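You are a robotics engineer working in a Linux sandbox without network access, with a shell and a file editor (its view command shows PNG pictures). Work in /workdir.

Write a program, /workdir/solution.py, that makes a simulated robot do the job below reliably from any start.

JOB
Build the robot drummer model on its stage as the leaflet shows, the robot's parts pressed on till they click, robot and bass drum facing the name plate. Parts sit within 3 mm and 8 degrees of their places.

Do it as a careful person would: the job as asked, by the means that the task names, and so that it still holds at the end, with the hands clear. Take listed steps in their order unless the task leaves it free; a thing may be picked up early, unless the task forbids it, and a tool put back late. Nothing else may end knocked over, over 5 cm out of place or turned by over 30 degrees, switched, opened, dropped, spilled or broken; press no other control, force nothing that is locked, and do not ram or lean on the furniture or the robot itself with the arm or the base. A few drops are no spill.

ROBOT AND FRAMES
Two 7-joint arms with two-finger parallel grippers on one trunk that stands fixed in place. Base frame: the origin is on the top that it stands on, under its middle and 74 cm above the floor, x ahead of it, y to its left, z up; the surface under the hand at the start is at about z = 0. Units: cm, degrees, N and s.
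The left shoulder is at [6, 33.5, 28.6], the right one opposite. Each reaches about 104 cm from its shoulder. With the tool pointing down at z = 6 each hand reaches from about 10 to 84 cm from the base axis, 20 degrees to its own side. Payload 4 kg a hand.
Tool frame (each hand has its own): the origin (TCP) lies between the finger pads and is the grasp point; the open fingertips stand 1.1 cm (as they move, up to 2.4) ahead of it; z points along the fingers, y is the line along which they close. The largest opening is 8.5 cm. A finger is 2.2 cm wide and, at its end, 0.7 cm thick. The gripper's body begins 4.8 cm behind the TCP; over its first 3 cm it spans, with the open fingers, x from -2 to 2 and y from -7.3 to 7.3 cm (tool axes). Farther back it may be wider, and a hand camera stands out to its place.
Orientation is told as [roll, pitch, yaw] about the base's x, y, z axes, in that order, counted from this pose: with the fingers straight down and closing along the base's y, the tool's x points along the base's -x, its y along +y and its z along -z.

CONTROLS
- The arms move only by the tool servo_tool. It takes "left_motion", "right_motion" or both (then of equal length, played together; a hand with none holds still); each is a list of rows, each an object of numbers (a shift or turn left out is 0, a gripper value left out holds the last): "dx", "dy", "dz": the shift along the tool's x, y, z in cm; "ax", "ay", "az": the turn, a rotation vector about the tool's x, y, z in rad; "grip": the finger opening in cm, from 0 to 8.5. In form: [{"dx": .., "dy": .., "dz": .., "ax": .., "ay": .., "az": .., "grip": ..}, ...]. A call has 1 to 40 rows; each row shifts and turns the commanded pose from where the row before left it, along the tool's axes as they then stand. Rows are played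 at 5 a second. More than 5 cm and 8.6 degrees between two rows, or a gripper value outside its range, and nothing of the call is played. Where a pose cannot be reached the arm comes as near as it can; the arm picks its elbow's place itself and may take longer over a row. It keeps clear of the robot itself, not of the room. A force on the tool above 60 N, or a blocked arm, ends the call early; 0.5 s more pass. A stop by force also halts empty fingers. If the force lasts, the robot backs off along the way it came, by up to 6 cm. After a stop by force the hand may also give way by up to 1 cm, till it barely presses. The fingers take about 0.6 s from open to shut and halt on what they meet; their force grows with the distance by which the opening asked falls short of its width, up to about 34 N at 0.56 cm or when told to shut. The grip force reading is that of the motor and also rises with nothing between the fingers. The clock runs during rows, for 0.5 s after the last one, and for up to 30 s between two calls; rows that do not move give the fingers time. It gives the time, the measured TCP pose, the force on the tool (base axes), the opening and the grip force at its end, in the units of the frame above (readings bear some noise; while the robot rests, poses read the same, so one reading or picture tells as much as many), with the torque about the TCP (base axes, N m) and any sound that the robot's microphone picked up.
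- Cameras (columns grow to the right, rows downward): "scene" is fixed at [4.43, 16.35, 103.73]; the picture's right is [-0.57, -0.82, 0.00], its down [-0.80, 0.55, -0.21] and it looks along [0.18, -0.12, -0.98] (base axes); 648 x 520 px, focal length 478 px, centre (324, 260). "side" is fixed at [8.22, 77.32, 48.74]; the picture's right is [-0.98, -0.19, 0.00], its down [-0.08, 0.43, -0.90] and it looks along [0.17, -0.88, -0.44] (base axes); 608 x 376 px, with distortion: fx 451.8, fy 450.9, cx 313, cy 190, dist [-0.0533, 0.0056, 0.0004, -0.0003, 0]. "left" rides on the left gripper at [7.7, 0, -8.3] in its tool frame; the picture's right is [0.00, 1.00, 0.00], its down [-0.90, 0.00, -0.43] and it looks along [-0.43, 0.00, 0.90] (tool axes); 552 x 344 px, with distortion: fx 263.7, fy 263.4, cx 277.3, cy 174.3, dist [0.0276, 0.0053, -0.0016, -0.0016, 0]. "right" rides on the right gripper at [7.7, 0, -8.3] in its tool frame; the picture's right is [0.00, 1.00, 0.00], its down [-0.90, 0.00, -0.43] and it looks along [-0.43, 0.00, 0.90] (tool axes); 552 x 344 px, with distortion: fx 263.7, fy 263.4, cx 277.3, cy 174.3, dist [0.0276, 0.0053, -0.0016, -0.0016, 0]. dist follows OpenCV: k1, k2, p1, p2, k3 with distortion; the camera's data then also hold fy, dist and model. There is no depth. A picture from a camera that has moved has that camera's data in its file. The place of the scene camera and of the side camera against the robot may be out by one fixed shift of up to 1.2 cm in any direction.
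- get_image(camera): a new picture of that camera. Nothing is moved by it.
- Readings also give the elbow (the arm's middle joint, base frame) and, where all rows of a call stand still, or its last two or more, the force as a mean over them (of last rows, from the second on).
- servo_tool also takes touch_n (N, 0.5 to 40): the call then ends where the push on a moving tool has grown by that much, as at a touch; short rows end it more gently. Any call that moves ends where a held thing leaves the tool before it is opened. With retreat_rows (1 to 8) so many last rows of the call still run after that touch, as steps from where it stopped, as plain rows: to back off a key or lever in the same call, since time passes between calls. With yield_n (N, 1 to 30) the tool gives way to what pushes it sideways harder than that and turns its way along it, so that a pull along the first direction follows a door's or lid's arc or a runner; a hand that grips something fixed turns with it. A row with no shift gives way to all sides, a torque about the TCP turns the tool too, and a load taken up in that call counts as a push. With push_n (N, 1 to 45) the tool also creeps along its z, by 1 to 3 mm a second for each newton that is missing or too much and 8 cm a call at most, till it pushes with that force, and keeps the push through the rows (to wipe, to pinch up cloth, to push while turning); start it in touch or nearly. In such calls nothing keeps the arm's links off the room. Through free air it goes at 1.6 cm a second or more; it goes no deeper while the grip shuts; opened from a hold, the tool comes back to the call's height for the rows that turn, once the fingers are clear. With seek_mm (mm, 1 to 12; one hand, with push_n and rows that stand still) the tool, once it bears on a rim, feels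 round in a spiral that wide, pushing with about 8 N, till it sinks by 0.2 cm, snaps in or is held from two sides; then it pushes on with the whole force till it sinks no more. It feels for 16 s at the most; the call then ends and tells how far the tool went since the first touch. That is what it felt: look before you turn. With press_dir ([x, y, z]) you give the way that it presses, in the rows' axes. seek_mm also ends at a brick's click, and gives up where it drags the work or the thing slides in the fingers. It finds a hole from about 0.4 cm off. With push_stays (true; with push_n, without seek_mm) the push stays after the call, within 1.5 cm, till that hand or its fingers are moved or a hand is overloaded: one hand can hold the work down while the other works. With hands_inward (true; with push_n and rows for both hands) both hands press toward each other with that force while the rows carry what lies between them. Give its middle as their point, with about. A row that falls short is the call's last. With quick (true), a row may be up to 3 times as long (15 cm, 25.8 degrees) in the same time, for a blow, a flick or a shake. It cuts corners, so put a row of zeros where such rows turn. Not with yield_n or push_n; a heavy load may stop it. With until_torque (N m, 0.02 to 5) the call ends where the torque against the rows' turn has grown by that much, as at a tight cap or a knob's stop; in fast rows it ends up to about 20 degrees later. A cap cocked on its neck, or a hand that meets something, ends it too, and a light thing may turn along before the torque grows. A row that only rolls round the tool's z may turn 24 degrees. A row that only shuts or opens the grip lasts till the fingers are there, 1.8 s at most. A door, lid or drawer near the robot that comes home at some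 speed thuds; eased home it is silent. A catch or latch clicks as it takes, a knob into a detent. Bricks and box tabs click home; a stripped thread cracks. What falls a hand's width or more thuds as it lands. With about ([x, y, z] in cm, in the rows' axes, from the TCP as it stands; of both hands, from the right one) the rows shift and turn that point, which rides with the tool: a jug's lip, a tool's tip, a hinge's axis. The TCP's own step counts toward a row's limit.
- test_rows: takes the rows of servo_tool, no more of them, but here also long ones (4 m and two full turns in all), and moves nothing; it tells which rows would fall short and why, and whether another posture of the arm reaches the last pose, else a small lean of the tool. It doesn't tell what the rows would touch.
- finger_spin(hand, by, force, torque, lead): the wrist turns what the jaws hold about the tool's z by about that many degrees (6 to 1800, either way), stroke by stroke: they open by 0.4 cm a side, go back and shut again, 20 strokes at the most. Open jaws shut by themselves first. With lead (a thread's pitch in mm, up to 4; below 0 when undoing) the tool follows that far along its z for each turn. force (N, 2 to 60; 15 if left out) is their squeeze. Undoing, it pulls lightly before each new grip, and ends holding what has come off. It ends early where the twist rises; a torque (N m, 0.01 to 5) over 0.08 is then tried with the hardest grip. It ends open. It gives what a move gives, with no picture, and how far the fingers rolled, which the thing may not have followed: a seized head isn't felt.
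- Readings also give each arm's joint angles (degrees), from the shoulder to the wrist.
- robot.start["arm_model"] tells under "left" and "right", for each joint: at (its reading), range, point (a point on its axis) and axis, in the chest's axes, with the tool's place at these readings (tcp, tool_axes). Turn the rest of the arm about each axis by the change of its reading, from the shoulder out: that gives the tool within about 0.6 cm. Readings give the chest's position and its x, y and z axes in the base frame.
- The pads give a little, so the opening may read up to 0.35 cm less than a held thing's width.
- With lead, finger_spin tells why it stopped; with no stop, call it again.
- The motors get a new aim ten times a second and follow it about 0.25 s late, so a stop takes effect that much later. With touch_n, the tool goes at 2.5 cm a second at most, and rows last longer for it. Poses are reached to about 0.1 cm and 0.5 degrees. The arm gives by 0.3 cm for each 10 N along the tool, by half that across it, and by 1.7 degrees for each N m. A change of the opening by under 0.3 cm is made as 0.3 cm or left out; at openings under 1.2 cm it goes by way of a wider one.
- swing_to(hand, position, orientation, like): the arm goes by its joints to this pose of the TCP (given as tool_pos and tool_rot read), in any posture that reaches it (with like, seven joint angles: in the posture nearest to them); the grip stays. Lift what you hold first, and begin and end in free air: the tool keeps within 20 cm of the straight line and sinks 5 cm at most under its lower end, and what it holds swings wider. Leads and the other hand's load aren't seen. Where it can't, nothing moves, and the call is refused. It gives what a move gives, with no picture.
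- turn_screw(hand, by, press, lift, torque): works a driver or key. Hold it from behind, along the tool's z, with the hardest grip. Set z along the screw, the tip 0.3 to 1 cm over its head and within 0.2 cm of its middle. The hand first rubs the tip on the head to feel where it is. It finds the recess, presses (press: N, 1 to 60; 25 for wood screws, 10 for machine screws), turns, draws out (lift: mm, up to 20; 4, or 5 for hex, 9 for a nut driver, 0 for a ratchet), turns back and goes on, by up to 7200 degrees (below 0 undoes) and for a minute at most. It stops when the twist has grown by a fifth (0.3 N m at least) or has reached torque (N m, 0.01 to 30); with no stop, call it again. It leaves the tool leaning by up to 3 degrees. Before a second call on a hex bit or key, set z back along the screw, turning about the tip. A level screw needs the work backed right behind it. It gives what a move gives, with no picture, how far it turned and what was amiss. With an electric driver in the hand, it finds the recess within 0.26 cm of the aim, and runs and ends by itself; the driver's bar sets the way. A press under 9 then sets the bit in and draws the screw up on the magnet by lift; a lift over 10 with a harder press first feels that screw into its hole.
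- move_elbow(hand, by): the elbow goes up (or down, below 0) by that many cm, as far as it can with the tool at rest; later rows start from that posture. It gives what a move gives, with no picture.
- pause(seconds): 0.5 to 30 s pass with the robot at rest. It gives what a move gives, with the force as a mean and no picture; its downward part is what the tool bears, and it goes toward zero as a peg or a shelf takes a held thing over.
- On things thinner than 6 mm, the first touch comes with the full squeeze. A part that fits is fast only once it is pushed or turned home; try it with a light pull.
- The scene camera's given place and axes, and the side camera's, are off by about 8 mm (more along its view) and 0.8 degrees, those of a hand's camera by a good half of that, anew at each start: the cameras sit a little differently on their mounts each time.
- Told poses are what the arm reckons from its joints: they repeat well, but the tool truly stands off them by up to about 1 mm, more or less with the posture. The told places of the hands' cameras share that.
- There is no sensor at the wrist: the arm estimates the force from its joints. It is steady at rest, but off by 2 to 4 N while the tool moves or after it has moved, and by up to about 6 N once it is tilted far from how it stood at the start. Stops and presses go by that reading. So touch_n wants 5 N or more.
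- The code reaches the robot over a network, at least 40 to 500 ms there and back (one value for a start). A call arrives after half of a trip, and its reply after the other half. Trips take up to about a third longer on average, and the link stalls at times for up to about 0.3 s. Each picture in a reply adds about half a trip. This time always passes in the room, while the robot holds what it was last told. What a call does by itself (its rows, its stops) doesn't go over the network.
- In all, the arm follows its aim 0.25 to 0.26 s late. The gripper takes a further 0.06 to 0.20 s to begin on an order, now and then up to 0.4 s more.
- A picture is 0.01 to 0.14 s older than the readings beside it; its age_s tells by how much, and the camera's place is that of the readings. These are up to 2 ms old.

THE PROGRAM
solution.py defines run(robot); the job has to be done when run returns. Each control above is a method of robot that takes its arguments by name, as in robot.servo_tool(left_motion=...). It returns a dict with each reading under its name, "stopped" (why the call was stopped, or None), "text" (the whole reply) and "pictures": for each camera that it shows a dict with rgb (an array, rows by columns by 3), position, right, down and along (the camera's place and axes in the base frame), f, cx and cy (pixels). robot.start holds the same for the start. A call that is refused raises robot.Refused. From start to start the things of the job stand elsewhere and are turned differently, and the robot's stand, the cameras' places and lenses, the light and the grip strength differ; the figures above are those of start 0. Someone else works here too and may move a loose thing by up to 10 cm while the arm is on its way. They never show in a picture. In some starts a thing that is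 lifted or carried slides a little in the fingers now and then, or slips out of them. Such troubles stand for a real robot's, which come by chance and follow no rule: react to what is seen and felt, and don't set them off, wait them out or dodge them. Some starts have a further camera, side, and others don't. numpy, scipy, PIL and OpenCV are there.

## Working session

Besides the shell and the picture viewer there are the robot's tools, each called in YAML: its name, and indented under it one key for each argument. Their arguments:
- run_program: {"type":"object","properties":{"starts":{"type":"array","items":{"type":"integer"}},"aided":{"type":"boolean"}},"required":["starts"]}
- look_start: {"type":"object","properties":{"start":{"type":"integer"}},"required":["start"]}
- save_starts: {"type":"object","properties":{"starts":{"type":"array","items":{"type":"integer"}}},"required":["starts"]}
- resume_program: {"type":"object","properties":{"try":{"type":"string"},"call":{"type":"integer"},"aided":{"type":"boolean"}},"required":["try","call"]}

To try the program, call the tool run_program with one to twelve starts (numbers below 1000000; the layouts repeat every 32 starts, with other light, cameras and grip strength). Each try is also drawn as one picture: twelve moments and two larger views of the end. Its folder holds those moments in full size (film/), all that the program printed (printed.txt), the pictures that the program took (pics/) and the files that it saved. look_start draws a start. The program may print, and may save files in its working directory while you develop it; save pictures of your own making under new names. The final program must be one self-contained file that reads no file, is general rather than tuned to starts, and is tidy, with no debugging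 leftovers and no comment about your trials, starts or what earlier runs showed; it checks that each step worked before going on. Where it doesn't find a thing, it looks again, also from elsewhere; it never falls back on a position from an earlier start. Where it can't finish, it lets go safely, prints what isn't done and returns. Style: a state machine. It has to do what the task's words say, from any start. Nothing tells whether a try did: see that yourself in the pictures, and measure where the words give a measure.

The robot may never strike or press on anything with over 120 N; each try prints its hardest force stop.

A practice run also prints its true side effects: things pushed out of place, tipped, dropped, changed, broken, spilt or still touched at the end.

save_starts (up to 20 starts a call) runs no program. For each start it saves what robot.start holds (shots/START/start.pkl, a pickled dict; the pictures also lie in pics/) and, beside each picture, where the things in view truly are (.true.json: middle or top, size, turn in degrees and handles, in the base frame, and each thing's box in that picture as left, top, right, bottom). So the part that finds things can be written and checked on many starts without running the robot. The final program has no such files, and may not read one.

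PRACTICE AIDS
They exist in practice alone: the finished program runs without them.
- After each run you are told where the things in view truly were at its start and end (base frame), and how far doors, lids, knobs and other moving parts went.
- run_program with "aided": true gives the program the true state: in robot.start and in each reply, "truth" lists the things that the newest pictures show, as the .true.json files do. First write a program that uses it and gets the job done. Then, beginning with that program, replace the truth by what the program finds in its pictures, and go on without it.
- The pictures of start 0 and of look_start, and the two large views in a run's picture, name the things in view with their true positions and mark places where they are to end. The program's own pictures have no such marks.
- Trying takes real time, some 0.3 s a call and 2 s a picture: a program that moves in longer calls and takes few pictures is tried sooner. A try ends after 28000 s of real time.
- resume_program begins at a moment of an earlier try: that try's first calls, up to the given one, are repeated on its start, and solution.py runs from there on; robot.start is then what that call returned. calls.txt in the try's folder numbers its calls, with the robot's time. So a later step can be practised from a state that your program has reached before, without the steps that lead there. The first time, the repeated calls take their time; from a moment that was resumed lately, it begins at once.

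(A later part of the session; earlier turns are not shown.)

```bash
cd /workdir && cat dev/src/50_scene.py
```

```text
# ---------------------------------------------------------------------------------------------- scene


SEEN = 0.22  # the share of its edges that shows a thing to be there


def on_table(xs, ys, z, headings):
    places = np.array(list(itertools.product(xs, ys, [z])), float)
    return (pose(places)[:, None] @ turn(Z, np.array(headings))).reshape(-1, 4, 4)


def overlap(part, shape, frame):
    """Whether a shape at this pose takes up the same place as a part."""
    return max(np.mean(part.shape.distance(carry(inverse(part.pose) @ frame, shape.skin[0])) < 0.2),
               np.mean(shape.distance(carry(inverse(frame) @ part.pose, part.shape.skin[0])) < 0.2)) > 0.12


class Scene:
    """Finds the stage, the parts and the room's fittings, and keeps their poses up to date."""

    def __init__(self, cell):
        self.cell, self.random = cell, cell.random
        self.stage = Thing('stage', STAGE)
        self.parts = kit(self.stage)
        self.board = Thing('board', BOARD, berth=0)
        self.leaflet = Thing('leaflet', LEAFLET, berth=0.2)
        self.furniture = Thing('furniture', FURNITURE, berth=0.5)
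        self.rack = Thing('rack', RACK, shift(29), berth=3.2)
        self.trunk = Thing('trunk', TRUNK, EYE, berth=0.5)
        unseen = Shape(block(GREY, (0, 70), (-70, 70), (0, 12.5)),
                       block(GREY, (0, 30), (-36, 36), (-9, 0), place=shift(46) @ LEAFLET_PLANE))
        self.unseen = Thing('what has not been seen yet', unseen, EYE)
        cell.things += [self.board, self.unseen, self.stage, self.leaflet, self.furniture, self.rack, self.trunk, *self.parts]

    def solids(self, skip=()):
        """The shapes and poses of what may hide a part."""
        return self.cell.solids([self.board, self.furniture, self.rack, self.unseen, *skip])

    def sights(self, pictures, skip=()):
        return [Sight(picture, self.solids(skip)) for picture in pictures]

    def tour(self):
        """Pictures of the whole table from all sides, each hand taking its own half."""
        pictures = []
        for hand in self.cell.hands[::-1]:
            for x, y, azimuth, elevation, distance in ((35, 2, 180, 55, 29), (35, 2, 90, 45, 32), (32, 30, 170, 60, 28),
                                                       (30, 30, 80, 62, 29), (19, 27, 0, 58, 29), (38, 31, -80, 55, 29),
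                                                       (18, 6, 10, 58, 29), (35, 0, -60, 70, 27), (45, 15, 150, 62, 28)):
                target = np.array([x, hand.side * y, 2])
                pictures.append(self.cell.look([hand], target, hand.side * azimuth, elevation, distance, [self.unseen]))
        return [picture for picture in pictures if picture]

    def find_room(self, pictures):
        """Finds the stage, calibrates the cameras on it, and then finds the board and the leaflet."""
        sights = self.sights(pictures, [self.stage, self.leaflet])
        mounts = {hand: Guess(EYE, 0.6, 0.6) for hand in self.cell.hands}
        self.find_stage(sights, mounts)
        sights = self.sights(pictures, [self.leaflet])
        starts = on_table(range(24, 44, 2), range(-12, 12, 2), 0, [0])
        board, agreement = find_sheet(sights, [GREEN], (-15.5, 15.5), (-39, 39), shift(z=BOARD_TOP), starts, self.random)
        if agreement < 0.3:
            raise Setback('the board is not to be seen')
        self.board.pose = self.furniture.pose = self.rack.pose = board
        starts = board @ on_table(range(15, 23), range(-12, 13, 2), 0, [0])
        leaflet, _ = find_sheet(sights, [CREAM, BROWN, BLUE, RED, YELLOW], (0, 20), (-21, 21), LEAFLET_PLANE, starts, self.random)
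        guess = Guess(leaflet, (1, 1, 0.01), (0.02, 0.02, 3))
        settle([(LEAFLET_FACE, guess, EYE)], pictures, self.solids([self.leaflet]), (10, 6, 4, 3))
        self.leaflet.pose = guess.pose
        self.unseen.pose = None

    def find_stage(self, sights, mounts=None):
        """Finds the stage anywhere on the board, and tells its front by the name plate and the pegs."""
        pictures = [sight.picture for sight in sights]
        starts = on_table(range(20, 50, 3), range(-20, 20, 3), BOARD_TOP, range(0, 180, 22))
        rough, _ = find_sheet(sights, [BROWN], (-11.8, 11.8), (-8.8, 8.8), shift(z=1.6), starts, self.random)
        guess = Guess(rough, (1, 1, 0.01), (0.02, 0.02, 3))
        found, counts = settle([(STAGE_FLOOR, guess, EYE)], pictures, [], (14, 10, 7, 5, 3), mounts)
        if share(found, counts) < 0.35:
            raise Setback('the stage is not to be seen')
        ways = [Guess(frame, (0.1, 0.1, 0.01), (0.02, 0.02, 0.3)) for frame in guess.pose @ turn(Z, [0, 180])]
        marks = [np.prod(settle([(STAGE_MARKS, way, EYE)], pictures, [(STAGE_FLOOR, guess.pose)], (2,), mounts), 0).sum()
                 for way in ways]
        guess = Guess(ways[np.argmax(marks)].first, (1, 1, 0.01), (0.02, 0.02, 3))
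        settle([(STAGE, guess, EYE)], pictures, [], (3, 2, 2), mounts)
        self.move_stage(guess.pose)
        for hand, mount in (mounts or {}).items():
            hand.mount = hand.mount @ mount.pose

    def headroom(self, shape, frames):
        """How far a shape at each pose is above what it could rest on."""
        supports = [thing for thing in (self.board, self.leaflet) if thing.pose is not None]
        gaps = [thing.shape.distance(carry(np.float32(inverse(thing.pose) @ frames), shape.tips)).min(1) for thing in supports]
        gaps.append(STAGE_SLAB.distance(carry(np.float32(inverse(self.stage.pose) @ frames), shape.tips)).min(1))
        return np.min(gaps, 0)

    def score(self, shape, frames, sights, count=260):
        """How well a resting shape at each pose explains the sights."""
        return likeness(shape, frames, sights, count) - 25 * np.maximum(np.abs(self.headroom(shape, frames)) - 0.1, 0)

    def fit(self, kind, seed, sights):
        """The score and the pose with which a kind of part best explains the sights around a seed point."""
        shape, random, count = kind.shape, self.random, 1500
        leans = np.concatenate([np.tile(EYE, (count // 2, 1, 1)), CUBE_TURNS[random.integers(24, size=count // 2)],
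                                pose(rotation=Rotation.random(2 * count, random_state=random).as_matrix())])
        anchors = 0.8 * random.choice(kind.keyed, len(leans)) + 0.2 * kind.keyed.mean(0)
        frames = pose(seed) @ turn(Z, random.uniform(0, 360, len(leans))) @ leans @ pose(-anchors)
        drops = self.headroom(shape, frames)
        frames[:, 2, 3] -= drops
        frames = frames[np.argsort(np.abs(drops) + random.random(len(drops)))[:count]]
        frames = frames[np.argsort(-likeness(shape, frames, sights, 50))[:12]]
        frames, _ = climb(lambda f: self.score(shape, f, sights, 70), frames, shape.centre, 0.6, 20, random)
        twins = frames[0] @ kind.twins
        frames = np.concatenate([frames[:4], twins[np.argsort(-likeness(shape, twins, sights))[:4]]])
        frames, _ = climb(lambda f: self.score(shape, f, sights, 100), frames, shape.centre, 0.4, 12, random)
        frames, scores = climb(lambda f: self.score(shape, f, sights), frames[:2], shape.centre, 0.2, 6, random)
        return scores[0], frames[0]

    def confirm(self, part, frame, sights):
        """Fits a part's edges from this pose and from its twins, and takes the best if enough of them are there."""
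        pictures, results = [sight.picture for sight in sights], []
        twins = frame @ part.kind.twins
        scores = likeness(part.shape, twins, sights)
        for index in np.argsort(-scores)[:6]:
            if results and scores[index] < 0.6 * scores.max():
                break
            guess = part.kind.guess(twins[index], 0.4, 10)
            found, counts = settle([(part.shape, guess, EYE)], pictures, self.solids([part]), (5, 3, 2))
            merit = self.score(part.shape, guess.pose[None], sights)[0] + 0.15 * ((found - 0.3) * counts).sum()
            results.append((merit, guess.pose, share(found, counts)))
        merit, frame, seen = max(results, key=lambda result: result[0])
        if seen > SEEN:
            lead = merit - max((other for other, twin, _ in results if not part.kind.alike(frame, twin)), default=merit / 2)
            part.pose, part.pictures, part.certain = frame, pictures, lead > 16 and len(pictures) > 1
        return seen > SEEN

    def find_parts(self, parts, pictures):
        """Looks for these parts wherever the pictures show something that the known things do not explain."""
        for part in parts:
            part.pose = None
        coloured = [part for part in parts if part.shape is not STAND]
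        for batch, by_colour in ((coloured, True), (parts, True), (parts, False)):
            batch = [part for part in batch if part.pose is None and (by_colour or part.shape is STAND)]
            if not batch:
                continue
            sights = self.sights(pictures)
            keys = {part.kind.key for part in batch}
            seeds = blobs(sights, keys, self.cell.solids([self.unseen])) if by_colour else dict.fromkeys(keys, self.poles(sights))
            found = [(*self.fit(kind, seed, facing(sights, seed)), kind, seed)
                     for kind in dict.fromkeys(part.kind for part in batch) for seed in seeds[kind.key]]
            for score, frame, kind, seed in sorted(found, key=lambda entry: -entry[0]):
                part = next((part for part in batch if part.kind is kind and part.pose is None), None)
                if part and score > 6 and not any(other.pose is not None and overlap(other, kind.shape, frame) for other in batch):
                    self.confirm(part, frame, facing(sights, seed))

    def poles(self, sights):
        """The likeliest places for the middle of a stand that is upright, or leans on the leaflet."""
        upright = on_table(np.arange(0, 58, 0.45), np.arange(-47, 47, 0.45), 0, [0])
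        upright[:, 2, 3] -= self.board.shape.distance(carry(inverse(self.board.pose), upright[:, :3, 3] + 2 * Z)) - 2
        tips = carry(self.leaflet.pose @ LEAFLET_PLANE, self.random.uniform((2, -21, 0.3), (13, 21, 0.3), (15000, 3)))
        rises = np.arcsin(np.minimum((tips[:, 2] - 1) / 10.75, 1))
        leaning = pose(tips) @ turn(Z, self.random.uniform(-80, 80, len(tips))) @ turn(Y, 90 - np.degrees(rises)) @ shift(z=-10.75)
        frames = np.concatenate([upright, leaning])
        scores = np.concatenate([likeness(STAND, chunk, sights, 30) for chunk in np.array_split(frames, 12)])
        return apart(carry(frames[np.argsort(-scores)[:300]], 5.5 * Z[None])[:, 0], 8)

    def inspect(self, part):
        """Looks at a part from close by, from as many sides as it takes. Returns whether it is there."""
        target, pictures = part.centre, []
        front = np.degrees(np.arctan2(-part.pose[1, 1], -part.pose[0, 1]))
        for side in (20, 120, -100, 190, 70):
            pictures += filter(None, [self.cell.look(self.cell.free_hands, target, front + side, 42, 18, [part])])
            if len(pictures) < 2:
                continue
            sights = self.sights(pictures, [part])
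            if not (self.confirm(part, part.pose, sights) or self.confirm(part, self.fit(part.kind, target, sights)[1], sights)):
                self.find_parts([part], pictures)
                if part.pose is None:
                    return self.search(part, target, pictures)
                target = part.centre
            if part.certain:
                break
        return len(pictures) > 1

    def search(self, part, spot, pictures=()):
        """Looks for a part all round the spot where it was last. Returns whether it was found."""
        pictures = list(pictures)
        for azimuth in (180, 60, -60):
            pictures += filter(None, [self.cell.look(self.cell.free_hands, spot * (1, 1, 0), azimuth, 62, 30, [part])])
        self.find_parts([part], pictures)
        return part.pose is not None

    def refine(self, part, pictures):
        """Sharpens a part's pose. Returns whether the last picture shows the part where it was."""
        guess = part.kind.guess(part.pose, 0.3, 6)
        found, counts = settle([(part.shape, guess, EYE)], pictures, self.solids([part]), (7, 4, 3, 2))
        if share(found[0, -1], counts[0, -1]) < SEEN:
            return False
        gap = self.headroom(part.shape, guess.pose[None])[0]
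        part.pose = shift(z=-0.6 * gap * (abs(gap) < 0.4)) @ guess.pose
        return True

    def locate_load(self, hand, pictures):
        """Measures how the part sits in the fingers, where it may have slid. Returns whether it was seen."""
        part, sights, results = hand.load, self.sights(pictures, [hand.load]), []
        starts = hand.tool @ from_motion(self.random.normal(size=(8, 6)) * np.linspace(0, (1.2, 0, 1.2, 0, 0.3, 0), 8))
        slid, _ = climb(lambda tools: likeness(part.shape, tools @ hand.hold, sights), starts, (0, 0, 1.5),
                        (0.5, 0.1, 0.5), (2, 14, 2), self.random, rounds=7)
        for frame, favour in ((part.pose, 1.15), (slid[0] @ hand.hold, 1)):
            _, guess, offset = model = hand.model(frame)
            seen = share(*settle([model], pictures, self.solids([part]), (7, 4, 3, 2)))
            results.append((seen * favour, guess.pose @ offset))
        seen, frame = max(results, key=lambda result: result[0])
        if seen > SEEN:
            part.pose = frame
        return seen > SEEN

    def model(self, part, stage):
        """A part as it is to be fitted, in a hand or on its seat."""
        for hand in self.cell.hands:
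            if hand.load is part:
                return hand.model(part.pose)
        return part.shape, part.kind.guess(part.seat, *(0.04, 0.4) if part.done else (0.12, 2), stage, part.pose), EYE

    def measure(self, parts, pictures):
        """Fits the stage and these parts together. Returns whether the stage, and each part, were seen."""
        stage = Guess(self.stage.pose, (0.4, 0.4, 0.03), (0.1, 0.1, 1.5))
        models = [(STAGE, stage, EYE), *(self.model(part, stage) for part in parts)]
        found, counts = settle(models, pictures, self.solids([self.stage, *parts]), (7, 4, 3, 2, 2))
        seen = [share(*row) > SEEN for row in zip(found, counts)]
        if seen[0]:
            self.move_stage(stage.pose)
            for part, (_, guess, offset) in itertools.compress(zip(parts, models[1:]), seen[1:]):
                part.pose = guess.pose @ offset
        return seen

    def measure_seat(self, part, pictures):
        """Fits the stage, a part and what it stands on. Returns whether the stage and the part were seen."""
        return all(self.measure([part] if part.parent is self.stage else [part, part.parent], pictures)[:2])

    def find_stage_again(self, pictures):
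        if not self.measure([], pictures)[0]:
            self.find_stage(self.sights(pictures, [self.stage]))

    def move_stage(self, frame):
        for part in self.parts:
            if part.seated:
                part.pose = frame @ inverse(self.stage.pose) @ part.pose
        self.stage.pose = frame

    def unseat(self, part):
        """Counts a part as loose again, with all that stands on it."""
        part.seated = part.clicked = part.done = part.certain = False
        for child in self.parts:
            if child.parent is part and child.seated:
                self.unseat(child)

    def watch(self, hand):
        """Brings the other hand's camera to where it sees the held part and its peg across the view of this hand's own."""
        part = hand.load
        hovering, target = shift(z=1.2) @ part.seat, part.seat[:3, 3] + Z
        tool = hovering @ inverse(hand.hold)
        bearings = np.array(list(itertools.product(range(0, 360, 15), (20, 32, 45, 60), (16, 20, 25, 31))))
        eyes = target + bearings[:, 2:] * directions(bearings)
        solids = [*self.solids([part]), (gripper(hand.width), tool)]
        hidden = [blocked(point, eyes, solids, 0) for point in (target, target, *carry(hovering, part.shape.skin[0][:14]))]
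        across = angle(directions(bearings), unit((tool @ hand.camera)[:3, 3] - target))
        costs = 8 * np.mean(hidden, 0) + ((across - 90) / 30) ** 2 + bearings[:, 1:] @ (0.04, 0.25)
        self.cell.aim_camera([hand.other], target, bearings, costs)

    def round_stage(self, elevation, distance):
        """Pictures of the stage from three sides."""
        skip = [self.stage, *(part for part in self.parts if part.seated)]
        views = [self.cell.look(self.cell.free_hands, self.stage.centre + 4 * Z, azimuth, elevation, distance, skip)
                 for azimuth in (-95, 180, 95)]
        return [picture for picture in views if picture]
```

```bash
cd /workdir && cat dev/src/60_plans.py dev/src/70_builder.py
```

```text
# ---------------------------------------------------------------------------------------------- plans

PASSING_COST = 5


class Planner:
    """Chooses grasps that serve both where a part lies and at its seat, if need be by way of the other hand."""

    def __init__(self, cell):
        self.cell, self.random = cell, cell.random

    def costs(self, hand, tools, widths, part, slack=0.0):
        """What it costs to work on a part at each tool pose, and to come and go; inf where that cannot be done."""
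        visits = ((tools, 0), (tools, SPARE), (tools @ shift(z=-2.5), SPARE), (tools @ BACK, SPARE), (LIFT @ tools, 0))
        tilt = angle(tools[:, :3, 2], -Z)
        leeway = np.min([hand.leeway(frames) for frames, _ in visits[1:]], 0)
        room = np.where((tilt < 72) & (leeway > 4), 2.0, 0)
        for width, (frames, spare) in itertools.product(np.unique(widths), visits):
            alive = np.flatnonzero((room > 0) & (widths == width))
            room[alive] = np.minimum(room[alive], self.cell.clearance(hand, frames[alive], width + spare, skip=[part]) + slack)
        crossing = np.maximum(10 - hand.side * (tools[:, 1, 3] - 20 * tools[:, 1, 2]), 0)
        costs = (tilt / 40) ** 2 + (crossing / 20) ** 2 + 12 / np.maximum(leeway, 1) + 0.4 / (np.abs(room) + 0.15)
        return np.where(room > 0, costs, np.inf)

    def table(self, hand, part, frame):
        """The costs of all the grasps (turns x grasps) on a part at this pose."""
        grasps, widths, _ = part.kind.grasps
        tools = frame @ part.kind.spins[:, None] @ grasps
        return self.costs(hand, tools.reshape(-1, 4, 4), np.tile(widths, len(tools)), part).reshape(tools.shape[:2])

    def picks(self, part):
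        """Ways to pick a part up, the best first: a hand, its pose in the part's frame and the width there."""
        grasps, widths, costs = part.kind.grasps
        at_seat = {hand: self.table(hand, part, part.seat).min(0) for hand in self.cell.hands}
        here = {hand: self.table(hand, part, part.pose) + costs + self.random.random(len(costs)) * part.tries for hand in at_seat}
        options = [((here[hand] + at_seat[hand]).flat[index], hand, index)
                   for hand in here for index in cheapest((here[hand] + at_seat[hand]).ravel(), 4)]
        if min((option[0] for option in options), default=np.inf) > 7 + PASSING_COST:
            for hand, table in here.items():
                for width in np.unique(widths):
                    for index in cheapest(np.where(widths == width, table, np.inf).ravel(), 4):
                        hold = inverse(part.kind.spins[index // len(grasps)] @ grasps[index % len(grasps)])
                        onward = [meeting[0] for meeting in self.meetings(hand, part, hold, width, at_seat[hand.other])]
                        options.append((table.flat[index] + PASSING_COST + min(onward, default=30), hand, index))
        return [(hand, part.kind.spins[index // len(grasps)] @ grasps[index % len(grasps)], widths[index % len(grasps)])
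                for _, hand, index in sorted(options, key=lambda option: option[0])[:8]]

    def seats(self, hand):
        """The tool poses that would put the part in the hand on its seat, the best first."""
        tools = hand.load.seat @ hand.load.kind.spins @ inverse(hand.hold)
        return tools[cheapest(self.costs(hand, tools, hand.width, hand.load, slack=0.2) + 0.2 * hand.effort(tools), 4)]

    def meetings(self, giver, part, hold, width, at_seat):
        """Ways to pass a part on, the best first: cost, the giver's pose, the taker's grasp and its width."""
        taker, (grasps, widths, costs), spins = giver.other, part.kind.grasps, part.kind.spins
        grasps = (spins[:, None] @ grasps).reshape(-1, 4, 4)
        widths, costs = np.tile(widths, len(spins)), np.tile(costs + at_seat, len(spins))
        spread = angle((hold @ grasps)[:, :3, 2], Z)
        costs = np.where((spread > 55) & (spread < 155), costs + ((spread - 95) / 35) ** 2, np.inf)
        room = np.where(np.isfinite(costs), 1.5, 0)
        for other_width, (opening, spare, back) in itertools.product(np.unique(widths), ((0, SPARE, 0), (SPARE, 0, 0), (0, SPARE, 2.5))):
            mine, theirs = gripper(width + opening), gripper(other_width + spare)
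            for first, second, flip in ((mine, theirs, False), (theirs, mine, True)):
                alive = np.flatnonzero((room > 0.25) & (widths == other_width))
                between = hold @ grasps[alive] @ shift(z=-back)
                room[alive] = np.minimum(room[alive], first.gap(second, inverse(between) if flip else between))
        costs = np.where(room > 0.25, costs + 1 / np.maximum(room, 0.25), np.inf)
        meetings = []
        for index in cheapest(costs, 3):
            meetings += [(costs[index] + cost, tool, grasps[index], widths[index])
                         for cost, tool in self.meeting_places(giver, part, hold, hold @ grasps[index])]
        return sorted(meetings, key=lambda meeting: meeting[0])

    def meeting_places(self, giver, part, hold, between):
        """Costs and poses of the giver at which both hands can stand, this far apart, in free air."""
        taker, count = giver.other, 3000
        middle = axes(between[:3, 2] + Z, (between[:3, 2] - Z) * giver.side)
        sways = spin(self.random.normal(size=(count, 3)) * (0.45, 0.45, 0.7))
        tools = pose(self.random.uniform((22, -20, 9), (46, 20, 24), (count, 3)), sways @ axes(-Z, Y) @ middle.T)
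        stands = ((giver, tools), (giver, tools @ BACK), (taker, tools @ between), (taker, tools @ between @ BACK))
        leeway = np.min([hand.leeway(frames) for hand, frames in stands], 0)
        costs = np.where(leeway > 5, 15 / np.maximum(leeway, 1) + 0.08 * tools[:, 2, 3], np.inf)
        order = cheapest(costs, 120)
        for hand, frames in stands:
            order = order[self.cell.clearance(hand, frames[order], OPEN, (part.shape, hold) if hand is giver else None, [part]) > 2]
        gaps = length(giver.links(tools[order])[:, :-2, None] - taker.links(tools[order] @ between)[:, None, :-2]).min((1, 2))
        return [(costs[index], tools[index]) for index in order[gaps > 2 * LINK_RADIUS + 5][:2]]

    def presses(self, part):
        """Hands and poses for pressing a part home with the shut fingertips, the best first."""
        leans = (turn(Z, np.arange(0, 360, 30))[:, None] @ turn(Y, [0, -12, 12])).reshape(-1, 4, 4)
        tools = part.seat @ shift(z=part.kind.crown + 0.4) @ leans @ pose(rotation=TOOL_DOWN) @ shift(z=-fingertip_reach(0))
        costs = np.concatenate([self.costs(hand, tools, 0.0, part) + 0.25 * hand.effort(tools) + angle(tools[:, :3, 2], -Z) / 10
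                                for hand in self.cell.hands])
        return [(self.cell.hands[index // len(tools)], tools[index % len(tools)]) for index in cheapest(costs, 5)]

    def rests(self, hand):
        """Tool poses that hold the part just over a free spot of the board, upright if that can be done."""
        part, count = hand.load, 400
        turns = [hand.aim[:3, :3], hand.hold[:3, :3].T, axes(-Z, hand.aim[:3, 0] + 0.1)]
        choice = self.random.integers(3, size=count)
        tools = pose(self.random.uniform((22, -32, 0), (46, 32, 0), (count, 3)), spin(self.random.uniform(-3, 3, (count, 1)) * Z) @ np.array(turns)[choice])
        tools[:, 2, 3] = BOARD_TOP + 0.6 - carry(tools @ hand.hold, part.shape.tips)[..., 2].min(1)
        free = self.cell.clearance(hand, shift(z=2) @ tools, hand.width + SPARE, (part.shape, hand.hold), [part]) > 2.3
        costs = self.costs(hand, tools, hand.width, part) + 0.3 * hand.effort(tools) + 4 * (choice != 1)
        return tools[cheapest(np.where(free, costs, np.inf), 5)]


# -------------------------------------------------------------------------------------- state machine

State = enum.Enum('State', 'SURVEY CHOOSE FIND PICK CARRY PASS_ON LINE_UP SEAT PRESS CHECK SET_DOWN RECOVER REVIEW FINISH')

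HOVER = PEG + 0.35  # the height of a part over its seat while it is lined up
TOUCH, SETTLING, COAXING, CLICKING = 6, 8, 12, 28  # forces
EMPTY = 0.3  # an opening with nothing between the fingers
MOST_TRIES = 8


class Builder:
    """Builds the model. Each state is a method that returns the next state; a setback leads to RECOVER."""

    def __init__(self, robot):
        self.cell = Cell(robot)
        self.scene = Scene(self.cell)
        self.planner = Planner(self.cell)
        self.part = self.hand = None
        self.surveys = self.reviews = self.setbacks = 0
        self.passes = self.misses = self.stumbles = 0  # since the part was picked up

    def run(self):
        state = State.SURVEY
        while state:
            try:
                state = getattr(self, state.name.lower())()
            except (Setback, self.cell.robot.Refused) as trouble:
                print(f'{state.name}, {self.part.name if self.part else "stage"}: {trouble}')
                self.setbacks += 1
                self.stumbles += 1
                if self.part:
                    self.part.tries += 1
                state = State.RECOVER if self.setbacks < 60 else State.FINISH

    def survey(self):
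        """Looks over the whole table and finds everything that is not yet in its place."""
        scene = self.scene
        self.surveys += 1
        if self.surveys == 1:
            for hand in self.cell.hands:
                hand.travel(glide(hand.aim, shift(x=min(34 - hand.aim[0, 3], 0), z=2) @ hand.aim))
        pictures = scene.tour()
        if scene.board.pose is None:
            scene.find_room(pictures)
        else:
            scene.find_stage_again(pictures)
        scene.find_parts([part for part in scene.parts if not part.seated], pictures)
        return State.CHOOSE

    def choose(self):
        """Takes the first part in the leaflet's order that is still to do and has something to stand on."""
        if self.scene.board.pose is None:
            return State.SURVEY if self.surveys < 3 else State.FINISH
        self.part = next((part for part in self.scene.parts if not part.done and part.tries < MOST_TRIES
                          and (part.parent is self.scene.stage or part.parent.done)), None)
        if self.part is None:
            return State.REVIEW
        return State.CHECK if self.part.seated else State.FIND

    def find(self):
        """Makes sure where the part lies and which way round."""
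        part = self.part
        for twin in self.scene.parts:
            if twin.kind is part.kind and twin is not part and not twin.seated and twin.pose is not None:
                if part.pose is None or part.crosses(twin) != (part.tries // 2 % 2 == 1):
                    part.trade(twin)
        if part.pose is not None and (part.certain or self.scene.inspect(part)):
            return State.PICK
        part.tries += 2
        return State.SURVEY if self.surveys < 6 else State.CHOOSE

    def pick(self):
        part = self.part
        for hand, grasp, width in self.planner.picks(part):
            if self.cell.try_to_go(hand, part.pose @ grasp @ BACK, width + SPARE):
                break
        else:
            raise Setback('there is no way to grip it')
        self.hand, part.certain = hand, False
        self.passes = self.misses = self.stumbles = 0
        if not self.scene.refine(part, [*part.pictures[:3], hand.picture()]):
            raise Setback('it is not where it was')
        self.close_on(hand, grasp, width)
        hand.slide(LIFT @ hand.aim, step=0.8)
        return State.CARRY

    def close_on(self, hand, grasp, width):
        """Feels its way to the grasp, shuts the fingers and checks that they hold something of the right width."""
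        tool = self.part.pose @ grasp
        hand.slide(tool @ shift(z=-2.5), touch_n=TOUCH + 2)
        if hand.slide(tool, step=0.35, touch_n=TOUCH + 1):
            if length(hand.tool[:3, 3] - tool[:3, 3]) > 0.45:
                raise Setback('the fingers met something on the way')
            hand.slide(hand.aim @ shift(z=-0.15))
        hand.grip(0)
        if abs(hand.width - width) > 0.45:
            hand.grip(width + SPARE)
            raise Setback('the fingers did not close on it')
        hand.take(self.part)

    def let_go(self, hand):
        hand.load = None
        hand.grip(hand.width + SPARE)
        hand.slide(hand.aim @ BACK, step=1.2)

    def feel_load(self):
        if self.hand.width < EMPTY:
            raise Setback('it has slipped from the fingers')

    def carry(self):
        """Takes the part to its seat if the grasp allows, and has the other hand's camera watch."""
        hand = self.hand
        self.feel_load()
        self.scene.locate_load(hand, [hand.picture()])
        if self.stumbles > 2 or self.part.tries >= MOST_TRIES:
            return State.SET_DOWN
        if any(self.cell.try_to_go(hand, LIFT @ tool) for tool in self.planner.seats(hand)):
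            self.scene.watch(hand)
            return State.LINE_UP
        return State.PASS_ON if self.passes < 2 else State.SET_DOWN

    def pass_on(self):
        """Hands the part over to the other hand."""
        part, giver, taker = self.part, self.hand, self.hand.other
        self.passes += 1
        at_seat = self.planner.table(taker, part, part.seat).min(0)
        for _, tool, grasp, width in self.planner.meetings(giver, part, giver.hold, giver.width, at_seat):
            if self.cell.try_to_go(giver, tool) and self.cell.try_to_go(taker, part.pose @ grasp @ BACK, width + SPARE):
                break
        else:
            return State.SET_DOWN
        self.feel_load()
        pictures = self.cell.pictures(taker)
        if not (self.scene.locate_load(giver, pictures) and self.scene.refine(part, pictures)):
            raise Setback('the other hand does not see it')
        self.close_on(taker, grasp, width)
        self.hand = taker
        self.let_go(giver)
        return State.CARRY

    def measure_load(self):
        """Measures the held part against its seat, in pictures from both hands."""
        self.feel_load()
        pictures = self.cell.pictures(self.hand)
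        if not self.scene.locate_load(self.hand, pictures):
            raise Setback('it is not to be seen in the fingers')
        if not self.scene.measure_seat(self.part, pictures):
            raise Setback('its seat is not where it was')

    def over_seat(self, height):
        """The aim that holds the part this far over its seat."""
        return shift(z=height) @ self.part.seat @ inverse(self.part.pose) @ self.hand.aim

    def line_up(self):
        """Holds the socket just over the peg."""
        for _ in range(5):
            self.measure_load()
            sideways, height, degrees = self.part.misfit
            if sideways < 0.15 and PEG < height < HOVER + 0.4 and degrees < 3:
                return State.SEAT
            if degrees > 12 or sideways > 2:
                raise Setback('it has shifted in the fingers')
            if height > HOVER + 1 or height < PEG + 0.1:
                self.hand.slide(self.over_seat(HOVER + 0.6), touch_n=TOUCH + 2)
            self.hand.slide(self.over_seat(HOVER), step=0.3, still=2, touch_n=TOUCH + 2)
        raise Setback('it does not hold still over its peg')

    def seat(self):
        """Lowers the part onto its peg by touch, pushes it home and lets go. After a miss it tries a little to one side."""
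        part, hand = self.part, self.hand
        nudge = pose(turn(Z, 137 * self.misses)[:3, 0] * 0.09 * np.sqrt(max(self.misses - 1, 0)))
        centred = length(carry(inverse(hand.hold), 0.7 * fingertip_reach(hand.width) * Z[None])[0, :2]) < 1.3
        self.cell.sounds = ''
        hand.slide(nudge @ self.over_seat(HOVER - 0.1), still=1)
        hand.slide(shift(z=-0.35 - part.misfit[1]) @ hand.aim, step=0.12, touch_n=TOUCH)
        if centred and part.misfit[1] > 0.3:
            hand.push(COAXING)
        if part.misfit[1] < 0.62:
            hand.push(CLICKING if part.kind.crown and centred else SETTLING)
            self.measure_load()
        if part.misfit[1] > (0.55 if part.kind.crown else 0.3) or part.misfit[2] > 9:
            hand.slide(shift(z=2) @ hand.aim, step=0.6)
            self.misses += 1
            if self.misses % 5 == 0:
                raise Setback('it does not go onto its peg')
            return State.LINE_UP
        part.seated, part.clicked = True, 'snap' in self.cell.sounds
        self.let_go(hand)
        return State.CHECK

    def check(self):
        """Looks whether the part sits in its place."""
        part, scene = self.part, self.scene
        if not (scene.measure_seat(part, self.cell.pictures(self.hand)) and part.in_place):
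            part.pose = part.seat
            pictures = scene.round_stage(40, 24)
            scene.find_stage_again(pictures)
            if not (scene.measure_seat(part, pictures) and part.in_place):
                scene.unseat(part)
                raise Setback('it does not sit in its place')
        if part.kind.crown and not part.clicked:
            return State.PRESS
        part.done = True
        return State.CHOOSE

    def press(self):
        """Presses one of the robot's parts home with the shut fingertips."""
        part = self.part
        for hand, tool in self.planner.presses(part):
            if self.cell.try_to_go(hand, LIFT @ tool, 0):
                break
        else:
            raise Setback('there is no way to press it')
        self.hand, self.cell.sounds = hand, ''
        hand.slide(shift(z=0.6) @ tool, touch_n=TOUCH + 2)
        hand.slide(shift(z=-0.9) @ tool, step=0.15, touch_n=TOUCH)
        hand.push(CLICKING + 2 * part.tries)
        part.clicked = 'snap' in self.cell.sounds
        hand.slide(shift(z=1.5) @ LIFT @ tool)
        hand.grip(4)
        if not part.clicked:
            raise Setback('it did not click')
        return State.CHECK

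    def set_down(self):
        """Puts the part on a free spot of the board, to take it anew."""
        hand = self.hand
        self.part.tries += 1
        for tool in self.planner.rests(hand):
            if self.cell.try_to_go(hand, LIFT @ tool):
                hand.slide(shift(z=-1.5) @ tool, step=0.3, touch_n=TOUCH)
                self.let_go(hand)
                return State.CHOOSE
        raise Setback('there is no place to put it down')

    def recover(self):
        """Draws the hands back, and finds out whether the part is still held and the stage still in its place."""
        scene = self.scene
        for hand in self.cell.hands:
            if hand.load and hand.width < EMPTY:
                hand.load.pose = shift(z=2 - hand.load.centre[2]) @ hand.load.pose
                hand.load = None
            self.cell.withdraw(hand)
        if scene.board.pose is not None and not scene.measure([], self.cell.pictures(self.cell.hands[0]))[0]:
            scene.find_stage_again(scene.round_stage(55, 28))
        return State.CARRY if self.hand and self.hand.load else State.CHOOSE

    def review(self):
        """Looks the whole model over; what has come out of place is done again."""
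        scene, done = self.scene, [part for part in self.scene.parts if part.done]
        self.reviews += 1
        seen = scene.measure(done, scene.round_stage(35, 24))
        doubtful = [part for part, there in zip(done, seen[1:]) if not (there and part.in_place)]
        for part in doubtful:
            part.done = False
        return State.CHOOSE if doubtful and self.reviews < 4 else State.FINISH

    def finish(self):
        """Takes the hands clear and tells what is not done."""
        for hand in self.cell.hands * 2:
            with contextlib.suppress(Setback, self.cell.robot.Refused):
                if hand.load:
                    hand.slide(shift(z=-hand.load.centre[2]) @ hand.aim, step=0.7, touch_n=TOUCH + 2)
                    self.let_go(hand)
                self.cell.withdraw(hand)
                self.cell.park(hand, lambda park: abs(abs(park[1, 3]) - 38))
        missing = [part.name for part in self.scene.parts if not part.done]
        print('Not done: ' + ', '.join(missing) if missing else 'The drummer is built.')


def run(robot):
    Builder(robot).run()
```

```bash
cd /workdir && cat dev/src/20_models.py dev/src/21_parts.py dev/src/22_kit.py
```

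```text
# --------------------------------------------------------------------------------------------- models

OPEN = 8.5
SPARE = 1.5  # how much wider than a part the fingers open to take it


def fingertip_reach(width):
    """How far the fingertips stand ahead of the TCP at this opening."""
    return np.sqrt(5.75 ** 2 - (width / 2 - 0.57) ** 2) - 3.3


def gripper(width):
    return gripper_shape(round(min(float(width), OPEN), 1))


@functools.cache
def gripper_shape(width):
    def prism(half, *outline):
        return Piece(DARK, [(x, y, z) for x in (-half, half) for y, z in outline])

    y, z, shut = width / 2, fingertip_reach(width), 1 - width / OPEN
    knuckle = (6.8 - 0.65 * shut ** 2, -8.7 + 2.5 * shut)
    finger = (block(DARK, (-1.1, 1.1), (y, y + 0.8), (z - 3.75, z)),
              prism(0.8, (y + 0.7, z - 0.5), (y + 1.3, z - 0.9), (y + 1.4, z - 4), (y + 0.7, z - 4)),
              prism(1.35, (y + 0.2, z - 3.8), (y + 1.4, z - 3.1), (y + 3.1, z - 4.7), (y + 3.1, z - 5.6), (y + 0.2, z - 5)),
              prism(1.95, (y + 0.15, z - 4.1), (y + 1.2, z - 3.8), (y + 1.5, z - 4.7), (2.2, -8), (0.7, -7.6)),
              prism(1.3, (y + 3.15, z - 5), knuckle, (knuckle[0] - 0.3, knuckle[1] - 0.7), (3, -9.2), (y + 1, z - 5)))
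    return Shape(*mirrored(*finger, flip=(1, -1, 1)),
                 block(DARK, (-2, 2), (-3.7, 3.7), (-8, -6.3)),
                 disc(DARK, 3.9, (-16, -7.8)),
                 block(DARK, (-5.4, -3), (-1.5, 1.5), (-12.5, -8.5)),
                 block(DARK, (3, 9.8), (-2, 2), (-12.5, -7.6)),
                 block(GREY, (0, 7.5), (-4.6, 4.6), (-18, -14.5)))


def drum(radius, bottom, top, *foot):
    return Shape(disc(RED, radius - 0.09, (bottom + 0.24, top - 0.2)),
                 disc(STEEL, radius, (bottom, bottom + 0.24)),
                 disc(STEEL, radius, (top - 0.2, top)),
                 disc(RED, radius - 0.12, (bottom - 0.002, bottom)),
                 disc(SHINE, radius, (top, top + 0.002)),
                 disc(CREAM, radius - 0.11, (top + 0.002, top + 0.004)), *foot)


def pedestal(radius):
    return disc(STEEL, radius, (0, 1.1)), disc(SHINE, radius, (1.1, 1.102))


def cymbal(radius):
    return Shape(disc(YELLOW, radius, (0.08, 0.35), 1.04),
                 disc(YELLOW, 1.04, (0.35, 0.8), 0.65),
                 disc(YELLOW, 0.65, (0.8, 1.6)))


def hoop(colour, radius, y):
    return rod(colour, (0, y[0], 3.9), (0, y[1], 3.9), radius)


def square_peg(x, y, z):
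    return block(STEEL, (x - 0.25, x + 0.25), (y - 0.25, y + 0.25), (z, z + PEG))


def round_peg(x, y, z):
    return disc(STEEL, 0.24, (z, z + PEG), at=(x, y))


# A part's origin is the mouth of its socket, its z is up and its front faces -y.
PEG = 0.9
LEGS = Shape(block(BLUE, (-1.8, 1.8), (-1.2, 1.2), (3.4, 4.6), 0.22),
             square_peg(0, 0, 4.6),
             block(DARK, (-1.2, 1.2), (-1.2, 1.2), (0, 1.2), 0.15),
             disc(DARK, 1.7, (2.8, 3.45)),
             disc(STEEL, 0.4, (1.2, 2.8)),
             *mirrored(block(BLUE, (0.55, 1.75), (-3.6, -1.2), (3.4, 4.5), 0.27),
                       block(STEEL, (0.65, 1.55), (-3.57, -2.6), (0.7, 3.5), 0.2),
                       block(YELLOW, (0.45, 1.85), (-4.6, -2.4), (0, 0.8), 0.24)))
TORSO = Shape(block(BLUE, (-2, 2), (-1.4, 1.4), (0, 4), 0.32),
              block(PANEL, (-1.3, 1.3), (-1.43, -1.4), (1.2, 3.1)),
              disc(DARK, 0.8, (4, 4.4)),
              square_peg(0, 0, 4.4),
              *mirrored(block(DARK, (2, 3.9), (-0.7, 0.7), (2, 2.4), 0.08), square_peg(3.2, 0, 2.4)))
ARM = Shape(block(BLUE, (-0.75, 0.75), (-0.75, 0.75), (0, 1.55), 0.26),
            block(STEEL, (-0.45, 0.45), (-2.2, -0.75), (0, 1.05), 0.2),
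            block(BLUE, (-0.6, 0.6), (-3.4, -2.2), (0, 1.25), 0.28),
            block(YELLOW, (-0.5, 0.5), (-4.28, -3.4), (0, 1.18), 0.27),
            rod(BROWN, (0, -3.85, 0.85), (0, -5.8, 2.8), 0.15))
HEAD = Shape(block(BLUE, (-1.4, 1.4), (-1.3, 1.3), (0, 2.45), 0.31),
             block(PANEL, (-1.1, 1.1), (-1.33, -1.3), (0.4, 1.9)),
             *mirrored(rod(DARK, (1.4, 0, 1.2), (1.88, 0, 1.2), 0.79),
                       rod(YELLOW, (0.55, -1.33, 1.35), (0.55, -1.36, 1.35), 0.3),
                       rod(DARK, (1.76, 0, 1.7), (1.55, 0, 2.46), 0.15),
                       rod(DARK, (1.55, 0, 2.46), (0.87, 0, 2.8), 0.15),
                       rod(DARK, (0.87, 0, 2.8), (0, 0, 2.89), 0.15)))
SNARE = drum(2.2, 3.6, 4.88, *pedestal(1.5), disc(STEEL, 0.24, (1.1, 3.6)))
FLOOR_TOM = drum(2.3, 1.2, 5.2, disc(STEEL, 1.5, (0, 1.2)))
LARGE_TOM = drum(2, 1.1, 3.5, disc(STEEL, 1, (0, 1.1)))
SMALL_TOM = drum(1.5, 1.1, 2.7, disc(STEEL, 1, (0, 1.1)))
BASS = Shape(block(DARK, (-2, 2), (-1.8, 1.8), (0, 1.1), 0.17),
             hoop(RED, 2.7, (-1.73, 1.73)), hoop(RED, 2.68, (2, 2.002)),
             hoop(STEEL, 2.78, (-2, -1.73)), hoop(STEEL, 2.78, (1.73, 2)),
             hoop(CREAM, 2.68, (-2.002, -2)), hoop(DARK, 1.17, (-2.004, -2.002)), hoop(YELLOW, 0.39, (-2.006, -2.004)),
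             disc(STEEL, 0.25, (6.6, 7.4)),
             block(STEEL, (-3.2, 3.2), (-0.55, 0.55), (7.4, 7.8)),
             *mirrored(round_peg(2.6, 0, 7.8)))
STAND = Shape(*pedestal(1.39), disc(STEEL, 0.24, (1.1, 10.75)), disc(DARK, 0.58, (4.5, 6.5)), disc(DARK, 0.7, (9.4, 9.9)))
STAGE_MARKS = Shape(block(YELLOW, (-3.55, 3.55), (-9.51, -9.5), (0.25, 1.25)),
                    square_peg(0, 5.8, 1.6), square_peg(0, -5.2, 1.6),
                    *mirrored(round_peg(6.6, 2.8, 1.6), round_peg(9.8, -5.2, 1.6)))
STAGE_SLAB = Shape(block(DARK, (-12.5, 12.5), (-9.5, 9.5), (0, 1.6), 0.45))
STAGE_FLOOR = Shape(*STAGE_SLAB.pieces,
                    block(BROWN, (-11.8, 11.8), (-8.8, 8.8), (1.6, 1.602)),
                    *mirrored(block(CREAM, (10.89, 11.11), (-8.11, 8.11), (1.602, 1.604))),
                    *mirrored(block(CREAM, (-11.11, 11.11), (7.89, 8.11), (1.602, 1.604)), flip=(1, -1, 1)))
STAGE = Shape(*STAGE_FLOOR.pieces, *STAGE_MARKS.pieces)
BOARD_TOP = 0.9
BOARD = Shape(block(GREEN, (-15.5, 15.5), (-39, 39), (0, BOARD_TOP)), block(GREY, (-60, 60), (-90, 90), (-4, 0)))
# Counted from the board's middle: the wall, what stands off either end of the table, and the rack above it.
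FURNITURE = Shape(block(GREY, (39.5, 45), (-90, 90), (0, 90)),
                  block(CREAM, (-13.5, 19), (47.6, 80), (0, 9.2)), block(CREAM, (-15, 38), (-85, -47.6), (0, 4)))
RACK = Shape(Piece(BROWN, block(BROWN, (4.8, 40), (-55, 55), (66.8, 100), 0.1).points))
LEAFLET_PLANE = turn(Y, -62.5)
LEAFLET, LEAFLET_FACE = (Shape(block(CREAM, (0, 29.7), (-21, 21), (-depth, 0), place=LEAFLET_PLANE)) for depth in (4, 0.05))
TRUNK = Shape(disc(GREY, 4.8, (0, 9)), block(DARK, (-10, 6.5), (-3, 3), (9, 13.5)), rod(DARK, (0, 0, 10), (-6, 0, 90), 3),
              *mirrored(disc(GREY, 4.8, (0, 33), at=(6, 33.3)), flip=(1, -1, 1)))


class Kind:
    """A sort of part: its shape, the colours that give it away and the places where it can be gripped.

    A grip is a point, the line along which the fingers close, the width there and a cost. The robot's parts
    click, and have a crown: the height of the spot over the socket that can be pressed.
    """

    def __init__(self, shape, key, grips, is_round=False, crown=None):
        self.shape, self.key, self.grips, self.is_round, self.crown = shape, key, grips, is_round, crown
        self.spins = turn(Z, np.arange(0, 360, 20) if is_round else [0])

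    def guess(self, frame, shifts, leans, parent=None, start=None):
        return Guess(frame, shifts, (leans, leans, 0.1 if self.is_round else max(leans, 2.5)), parent, start)

    def alike(self, frame, other, degrees=30):
        """Whether two poses show the part turned the same way."""
        return (angle(frame[:3, :3].T, other[:3, :3].T)[2 * self.is_round:] < degrees).all()

    def keyed(self):
        """The points of the skin that have the key colours."""
        points, _, owners, _ = self.shape.skin
        return points[np.isin(self.shape.colours[owners], self.key)]

    def twins(self):
        """The turns about its main body that may leave a part looking much the same."""
        heart = (self.keyed.min(0) + self.keyed.max(0)) / 2
        turns = turn(X, [0, 90, 180]) if self.is_round else CUBE_TURNS
        return pose(heart) @ turns @ pose(-heart)

    def grasps(self):
        """The tool poses, in the part's frame, from which the fingers can close on it; their widths and costs."""
        found = []
        bites = (1.3, 0.8, 0.4, 0.1) if self.is_round else (1.3, 0.8, 0.4, 0.1, -0.2)
        for (centre, across, width, cost), bite in itertools.product(self.grips, bites):
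            first = axes(X if across is Z else -Z, np.cross(across, X if across is Z else -Z))
            tools = pose(centre) @ turn(across, np.arange(0, 181, 15) if self.is_round else np.arange(0, 360, 10))
            tools = (tools @ pose(rotation=first) @ shift(z=bite - fingertip_reach(width)))[:, None] @ turn(Z, [0, 180])
            tools = tools.reshape(-1, 4, 4)
            for opening, back, need in ((width + 0.3, 0, 0.04), *((width + SPARE, back, 0.2) for back in (0, 1.5, 3, 5))):
                tools = tools[gripper(opening).gap(self.shape, inverse(tools @ shift(z=-back))) > need]
            touching = gripper(width - 0.3).gap(self.shape, inverse(tools)) < -0.1
            found += [(tool, width, cost + 0.7 / (bite + 0.35)) for tool in tools[touching]]
        return tuple(np.array(column) for column in zip(*found))


class Thing:
    """Something in the room, with its pose if that is known, and the berth that the hands give it."""

    def __init__(self, name, shape, place=None, berth=0.15):
        self.name, self.shape, self.pose, self.berth = name, shape, place, berth

    @property
    def centre(self):
        return carry(self.pose, self.shape.centre[None])[0]


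class Part(Thing):
    """A part of the model, its seat on its parent, and how far it has got."""

    def __init__(self, name, kind, parent, seat):
        super().__init__(name, kind.shape)
        self.kind, self.parent, self.offset = kind, parent, shift(*seat)
        self.pictures = []  # those that show it where it now lies
        self.certain = False  # whether they leave no doubt which way round it lies
        self.seated = self.clicked = self.done = False
        self.tries = 0

    @property
    def seat(self):
        """Where the part belongs; a round part keeps the turn that it has."""
        seat = self.parent.pose @ self.offset
        if self.kind.is_round and self.pose is not None:
            return pose(seat[:3, 3], axes(seat[:3, 2], np.cross(self.pose[:3, 1], self.pose[:3, 2] + 1.01 * seat[:3, 2])))
        return seat

    @property
    def misfit(self):
        """How far the part is from its seat: sideways and upward in cm, and in degrees."""
        error = to_motion(inverse(self.seat) @ self.pose)
        return length(error[:2]), error[2], np.degrees(length(error[3:]))

    @property
    def in_place(self):
        """Whether it sits on its seat; a part that is still to be pressed home may stand a little proud."""
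        sideways, height, degrees = self.misfit
        proud = 0.5 if self.kind.crown and not self.clicked else 0
        return np.hypot(sideways, max(height - proud, -height, 0)) < 0.28 and degrees < 7

    def crosses(self, twin):
        """Whether this part and one of the same kind would pass each other on the ways to their seats."""
        return (self.centre - twin.centre)[1] * (self.seat - twin.seat)[1, 3] < 0

    def trade(self, twin):
        """Swaps places with a part of the same kind."""
        for name in ('pose', 'pictures', 'certain'):
            mine = getattr(self, name)
            setattr(self, name, getattr(twin, name))
            setattr(twin, name, mine)


def drum_kind(shape, radius, bottom, top, foot):
    grips = [((0, 0, (bottom + top) / 2), X, 2 * radius, 0), ((0, 0, top - 0.5), X, 2 * radius, 0.5),
             ((0, 0, -0.2), X, 2 * foot, 1)]
    return Kind(shape, (RED, CREAM), grips, is_round=True)


def cymbal_kind(radius):
    return Kind(cymbal(radius), (YELLOW,), [((0, 0, 1.25), X, 1.3, 0), ((0, 0, 0.1), X, 2 * radius, 8)], is_round=True)


def kit(stage):
    """The parts in the leaflet's order."""
    legs = Part('legs', Kind(LEGS, (BLUE,), [((0, 0, 4), X, 3.6, 0), ((0, -2.4, 3.95), X, 3.5, 3), ((0, 0, 0.6), X, 2.4, 4),
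                                             ((0, -1.2, 3.95), Y, 4.8, 3), ((0, -2.9, 2.25), Z, 4.5, 3)], crown=5.5),
                stage, (0, 5.8, 1.6))
    torso = Part('torso', Kind(TORSO, (BLUE,), [((0, 0, 2.9), Y, 2.85, 0), ((0, 0, 1.1), Y, 2.85, 1), ((0, 0, 0.5), X, 4, 2),
                                                 ((2.2, 0, 2), Z, 4, 3), ((-2.2, 0, 2), Z, 4, 3)],
                               crown=5.3), legs, (0, 0, 4.6))
    arm = Kind(ARM, (BLUE,), [((0, -2.9, 0.65), X, 1.2, 0), ((0, 0.3, 0.78), Z, 1.55, 1), ((0, 0.3, 0.78), X, 1.5, 2),
                              ((0, -2.2, 0.63), Z, 1.25, 2)], crown=1.55)
    head = Kind(HEAD, (BLUE,), [((0, 0, 1.3), Y, 2.65, 0), ((0, 0, 1.2), X, 3.8, 0.5)], crown=2.5)
    bass = Part('bass drum', Kind(BASS, (RED, CREAM), [((0, 0, 5.1), Y, 4, 0), ((0, 0, 3.9), X, 5.6, 2)]), stage, (0, -5.2, 1.6))
    stand = Kind(STAND, (DARK,), [((0, 0, 9.65), X, 1.4, 2), ((0, 0, 5.5), X, 1.2, 0), ((0, 0, 4.8), X, 1.2, 0.7),
                                  ((0, 0, 0.6), X, 2.8, 1)], is_round=True)
    stands = [Part(f'{size} cymbal\'s stand', stand, stage, (x, -5.2, 1.6)) for size, x in (('large', -9.8), ('small', 9.8))]
    return [legs, torso,
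            Part('right arm', arm, torso, (-3.2, 0, 2.4)), Part('left arm', arm, torso, (3.2, 0, 2.4)),
            Part('head', head, torso, (0, 0, 4.4)),
            Part('snare drum', drum_kind(SNARE, 2.2, 3.6, 4.9, 1.5), stage, (6.6, 2.8, 1.6)),
            Part('floor tom', drum_kind(FLOOR_TOM, 2.3, 1.2, 5.2, 1.5), stage, (-6.6, 2.8, 1.6)),
            bass,
            Part('large tom', drum_kind(LARGE_TOM, 2, 1.1, 3.5, 1), bass, (-2.6, 0, 7.8)),
            Part('small tom', drum_kind(SMALL_TOM, 1.5, 1.1, 2.7, 1), bass, (2.6, 0, 7.8)),
            *stands,
            Part('large cymbal', cymbal_kind(2.9), stands[0], (0, 0, 9.8)),
            Part('small cymbal', cymbal_kind(2.1), stands[1], (0, 0, 9.8))]
```

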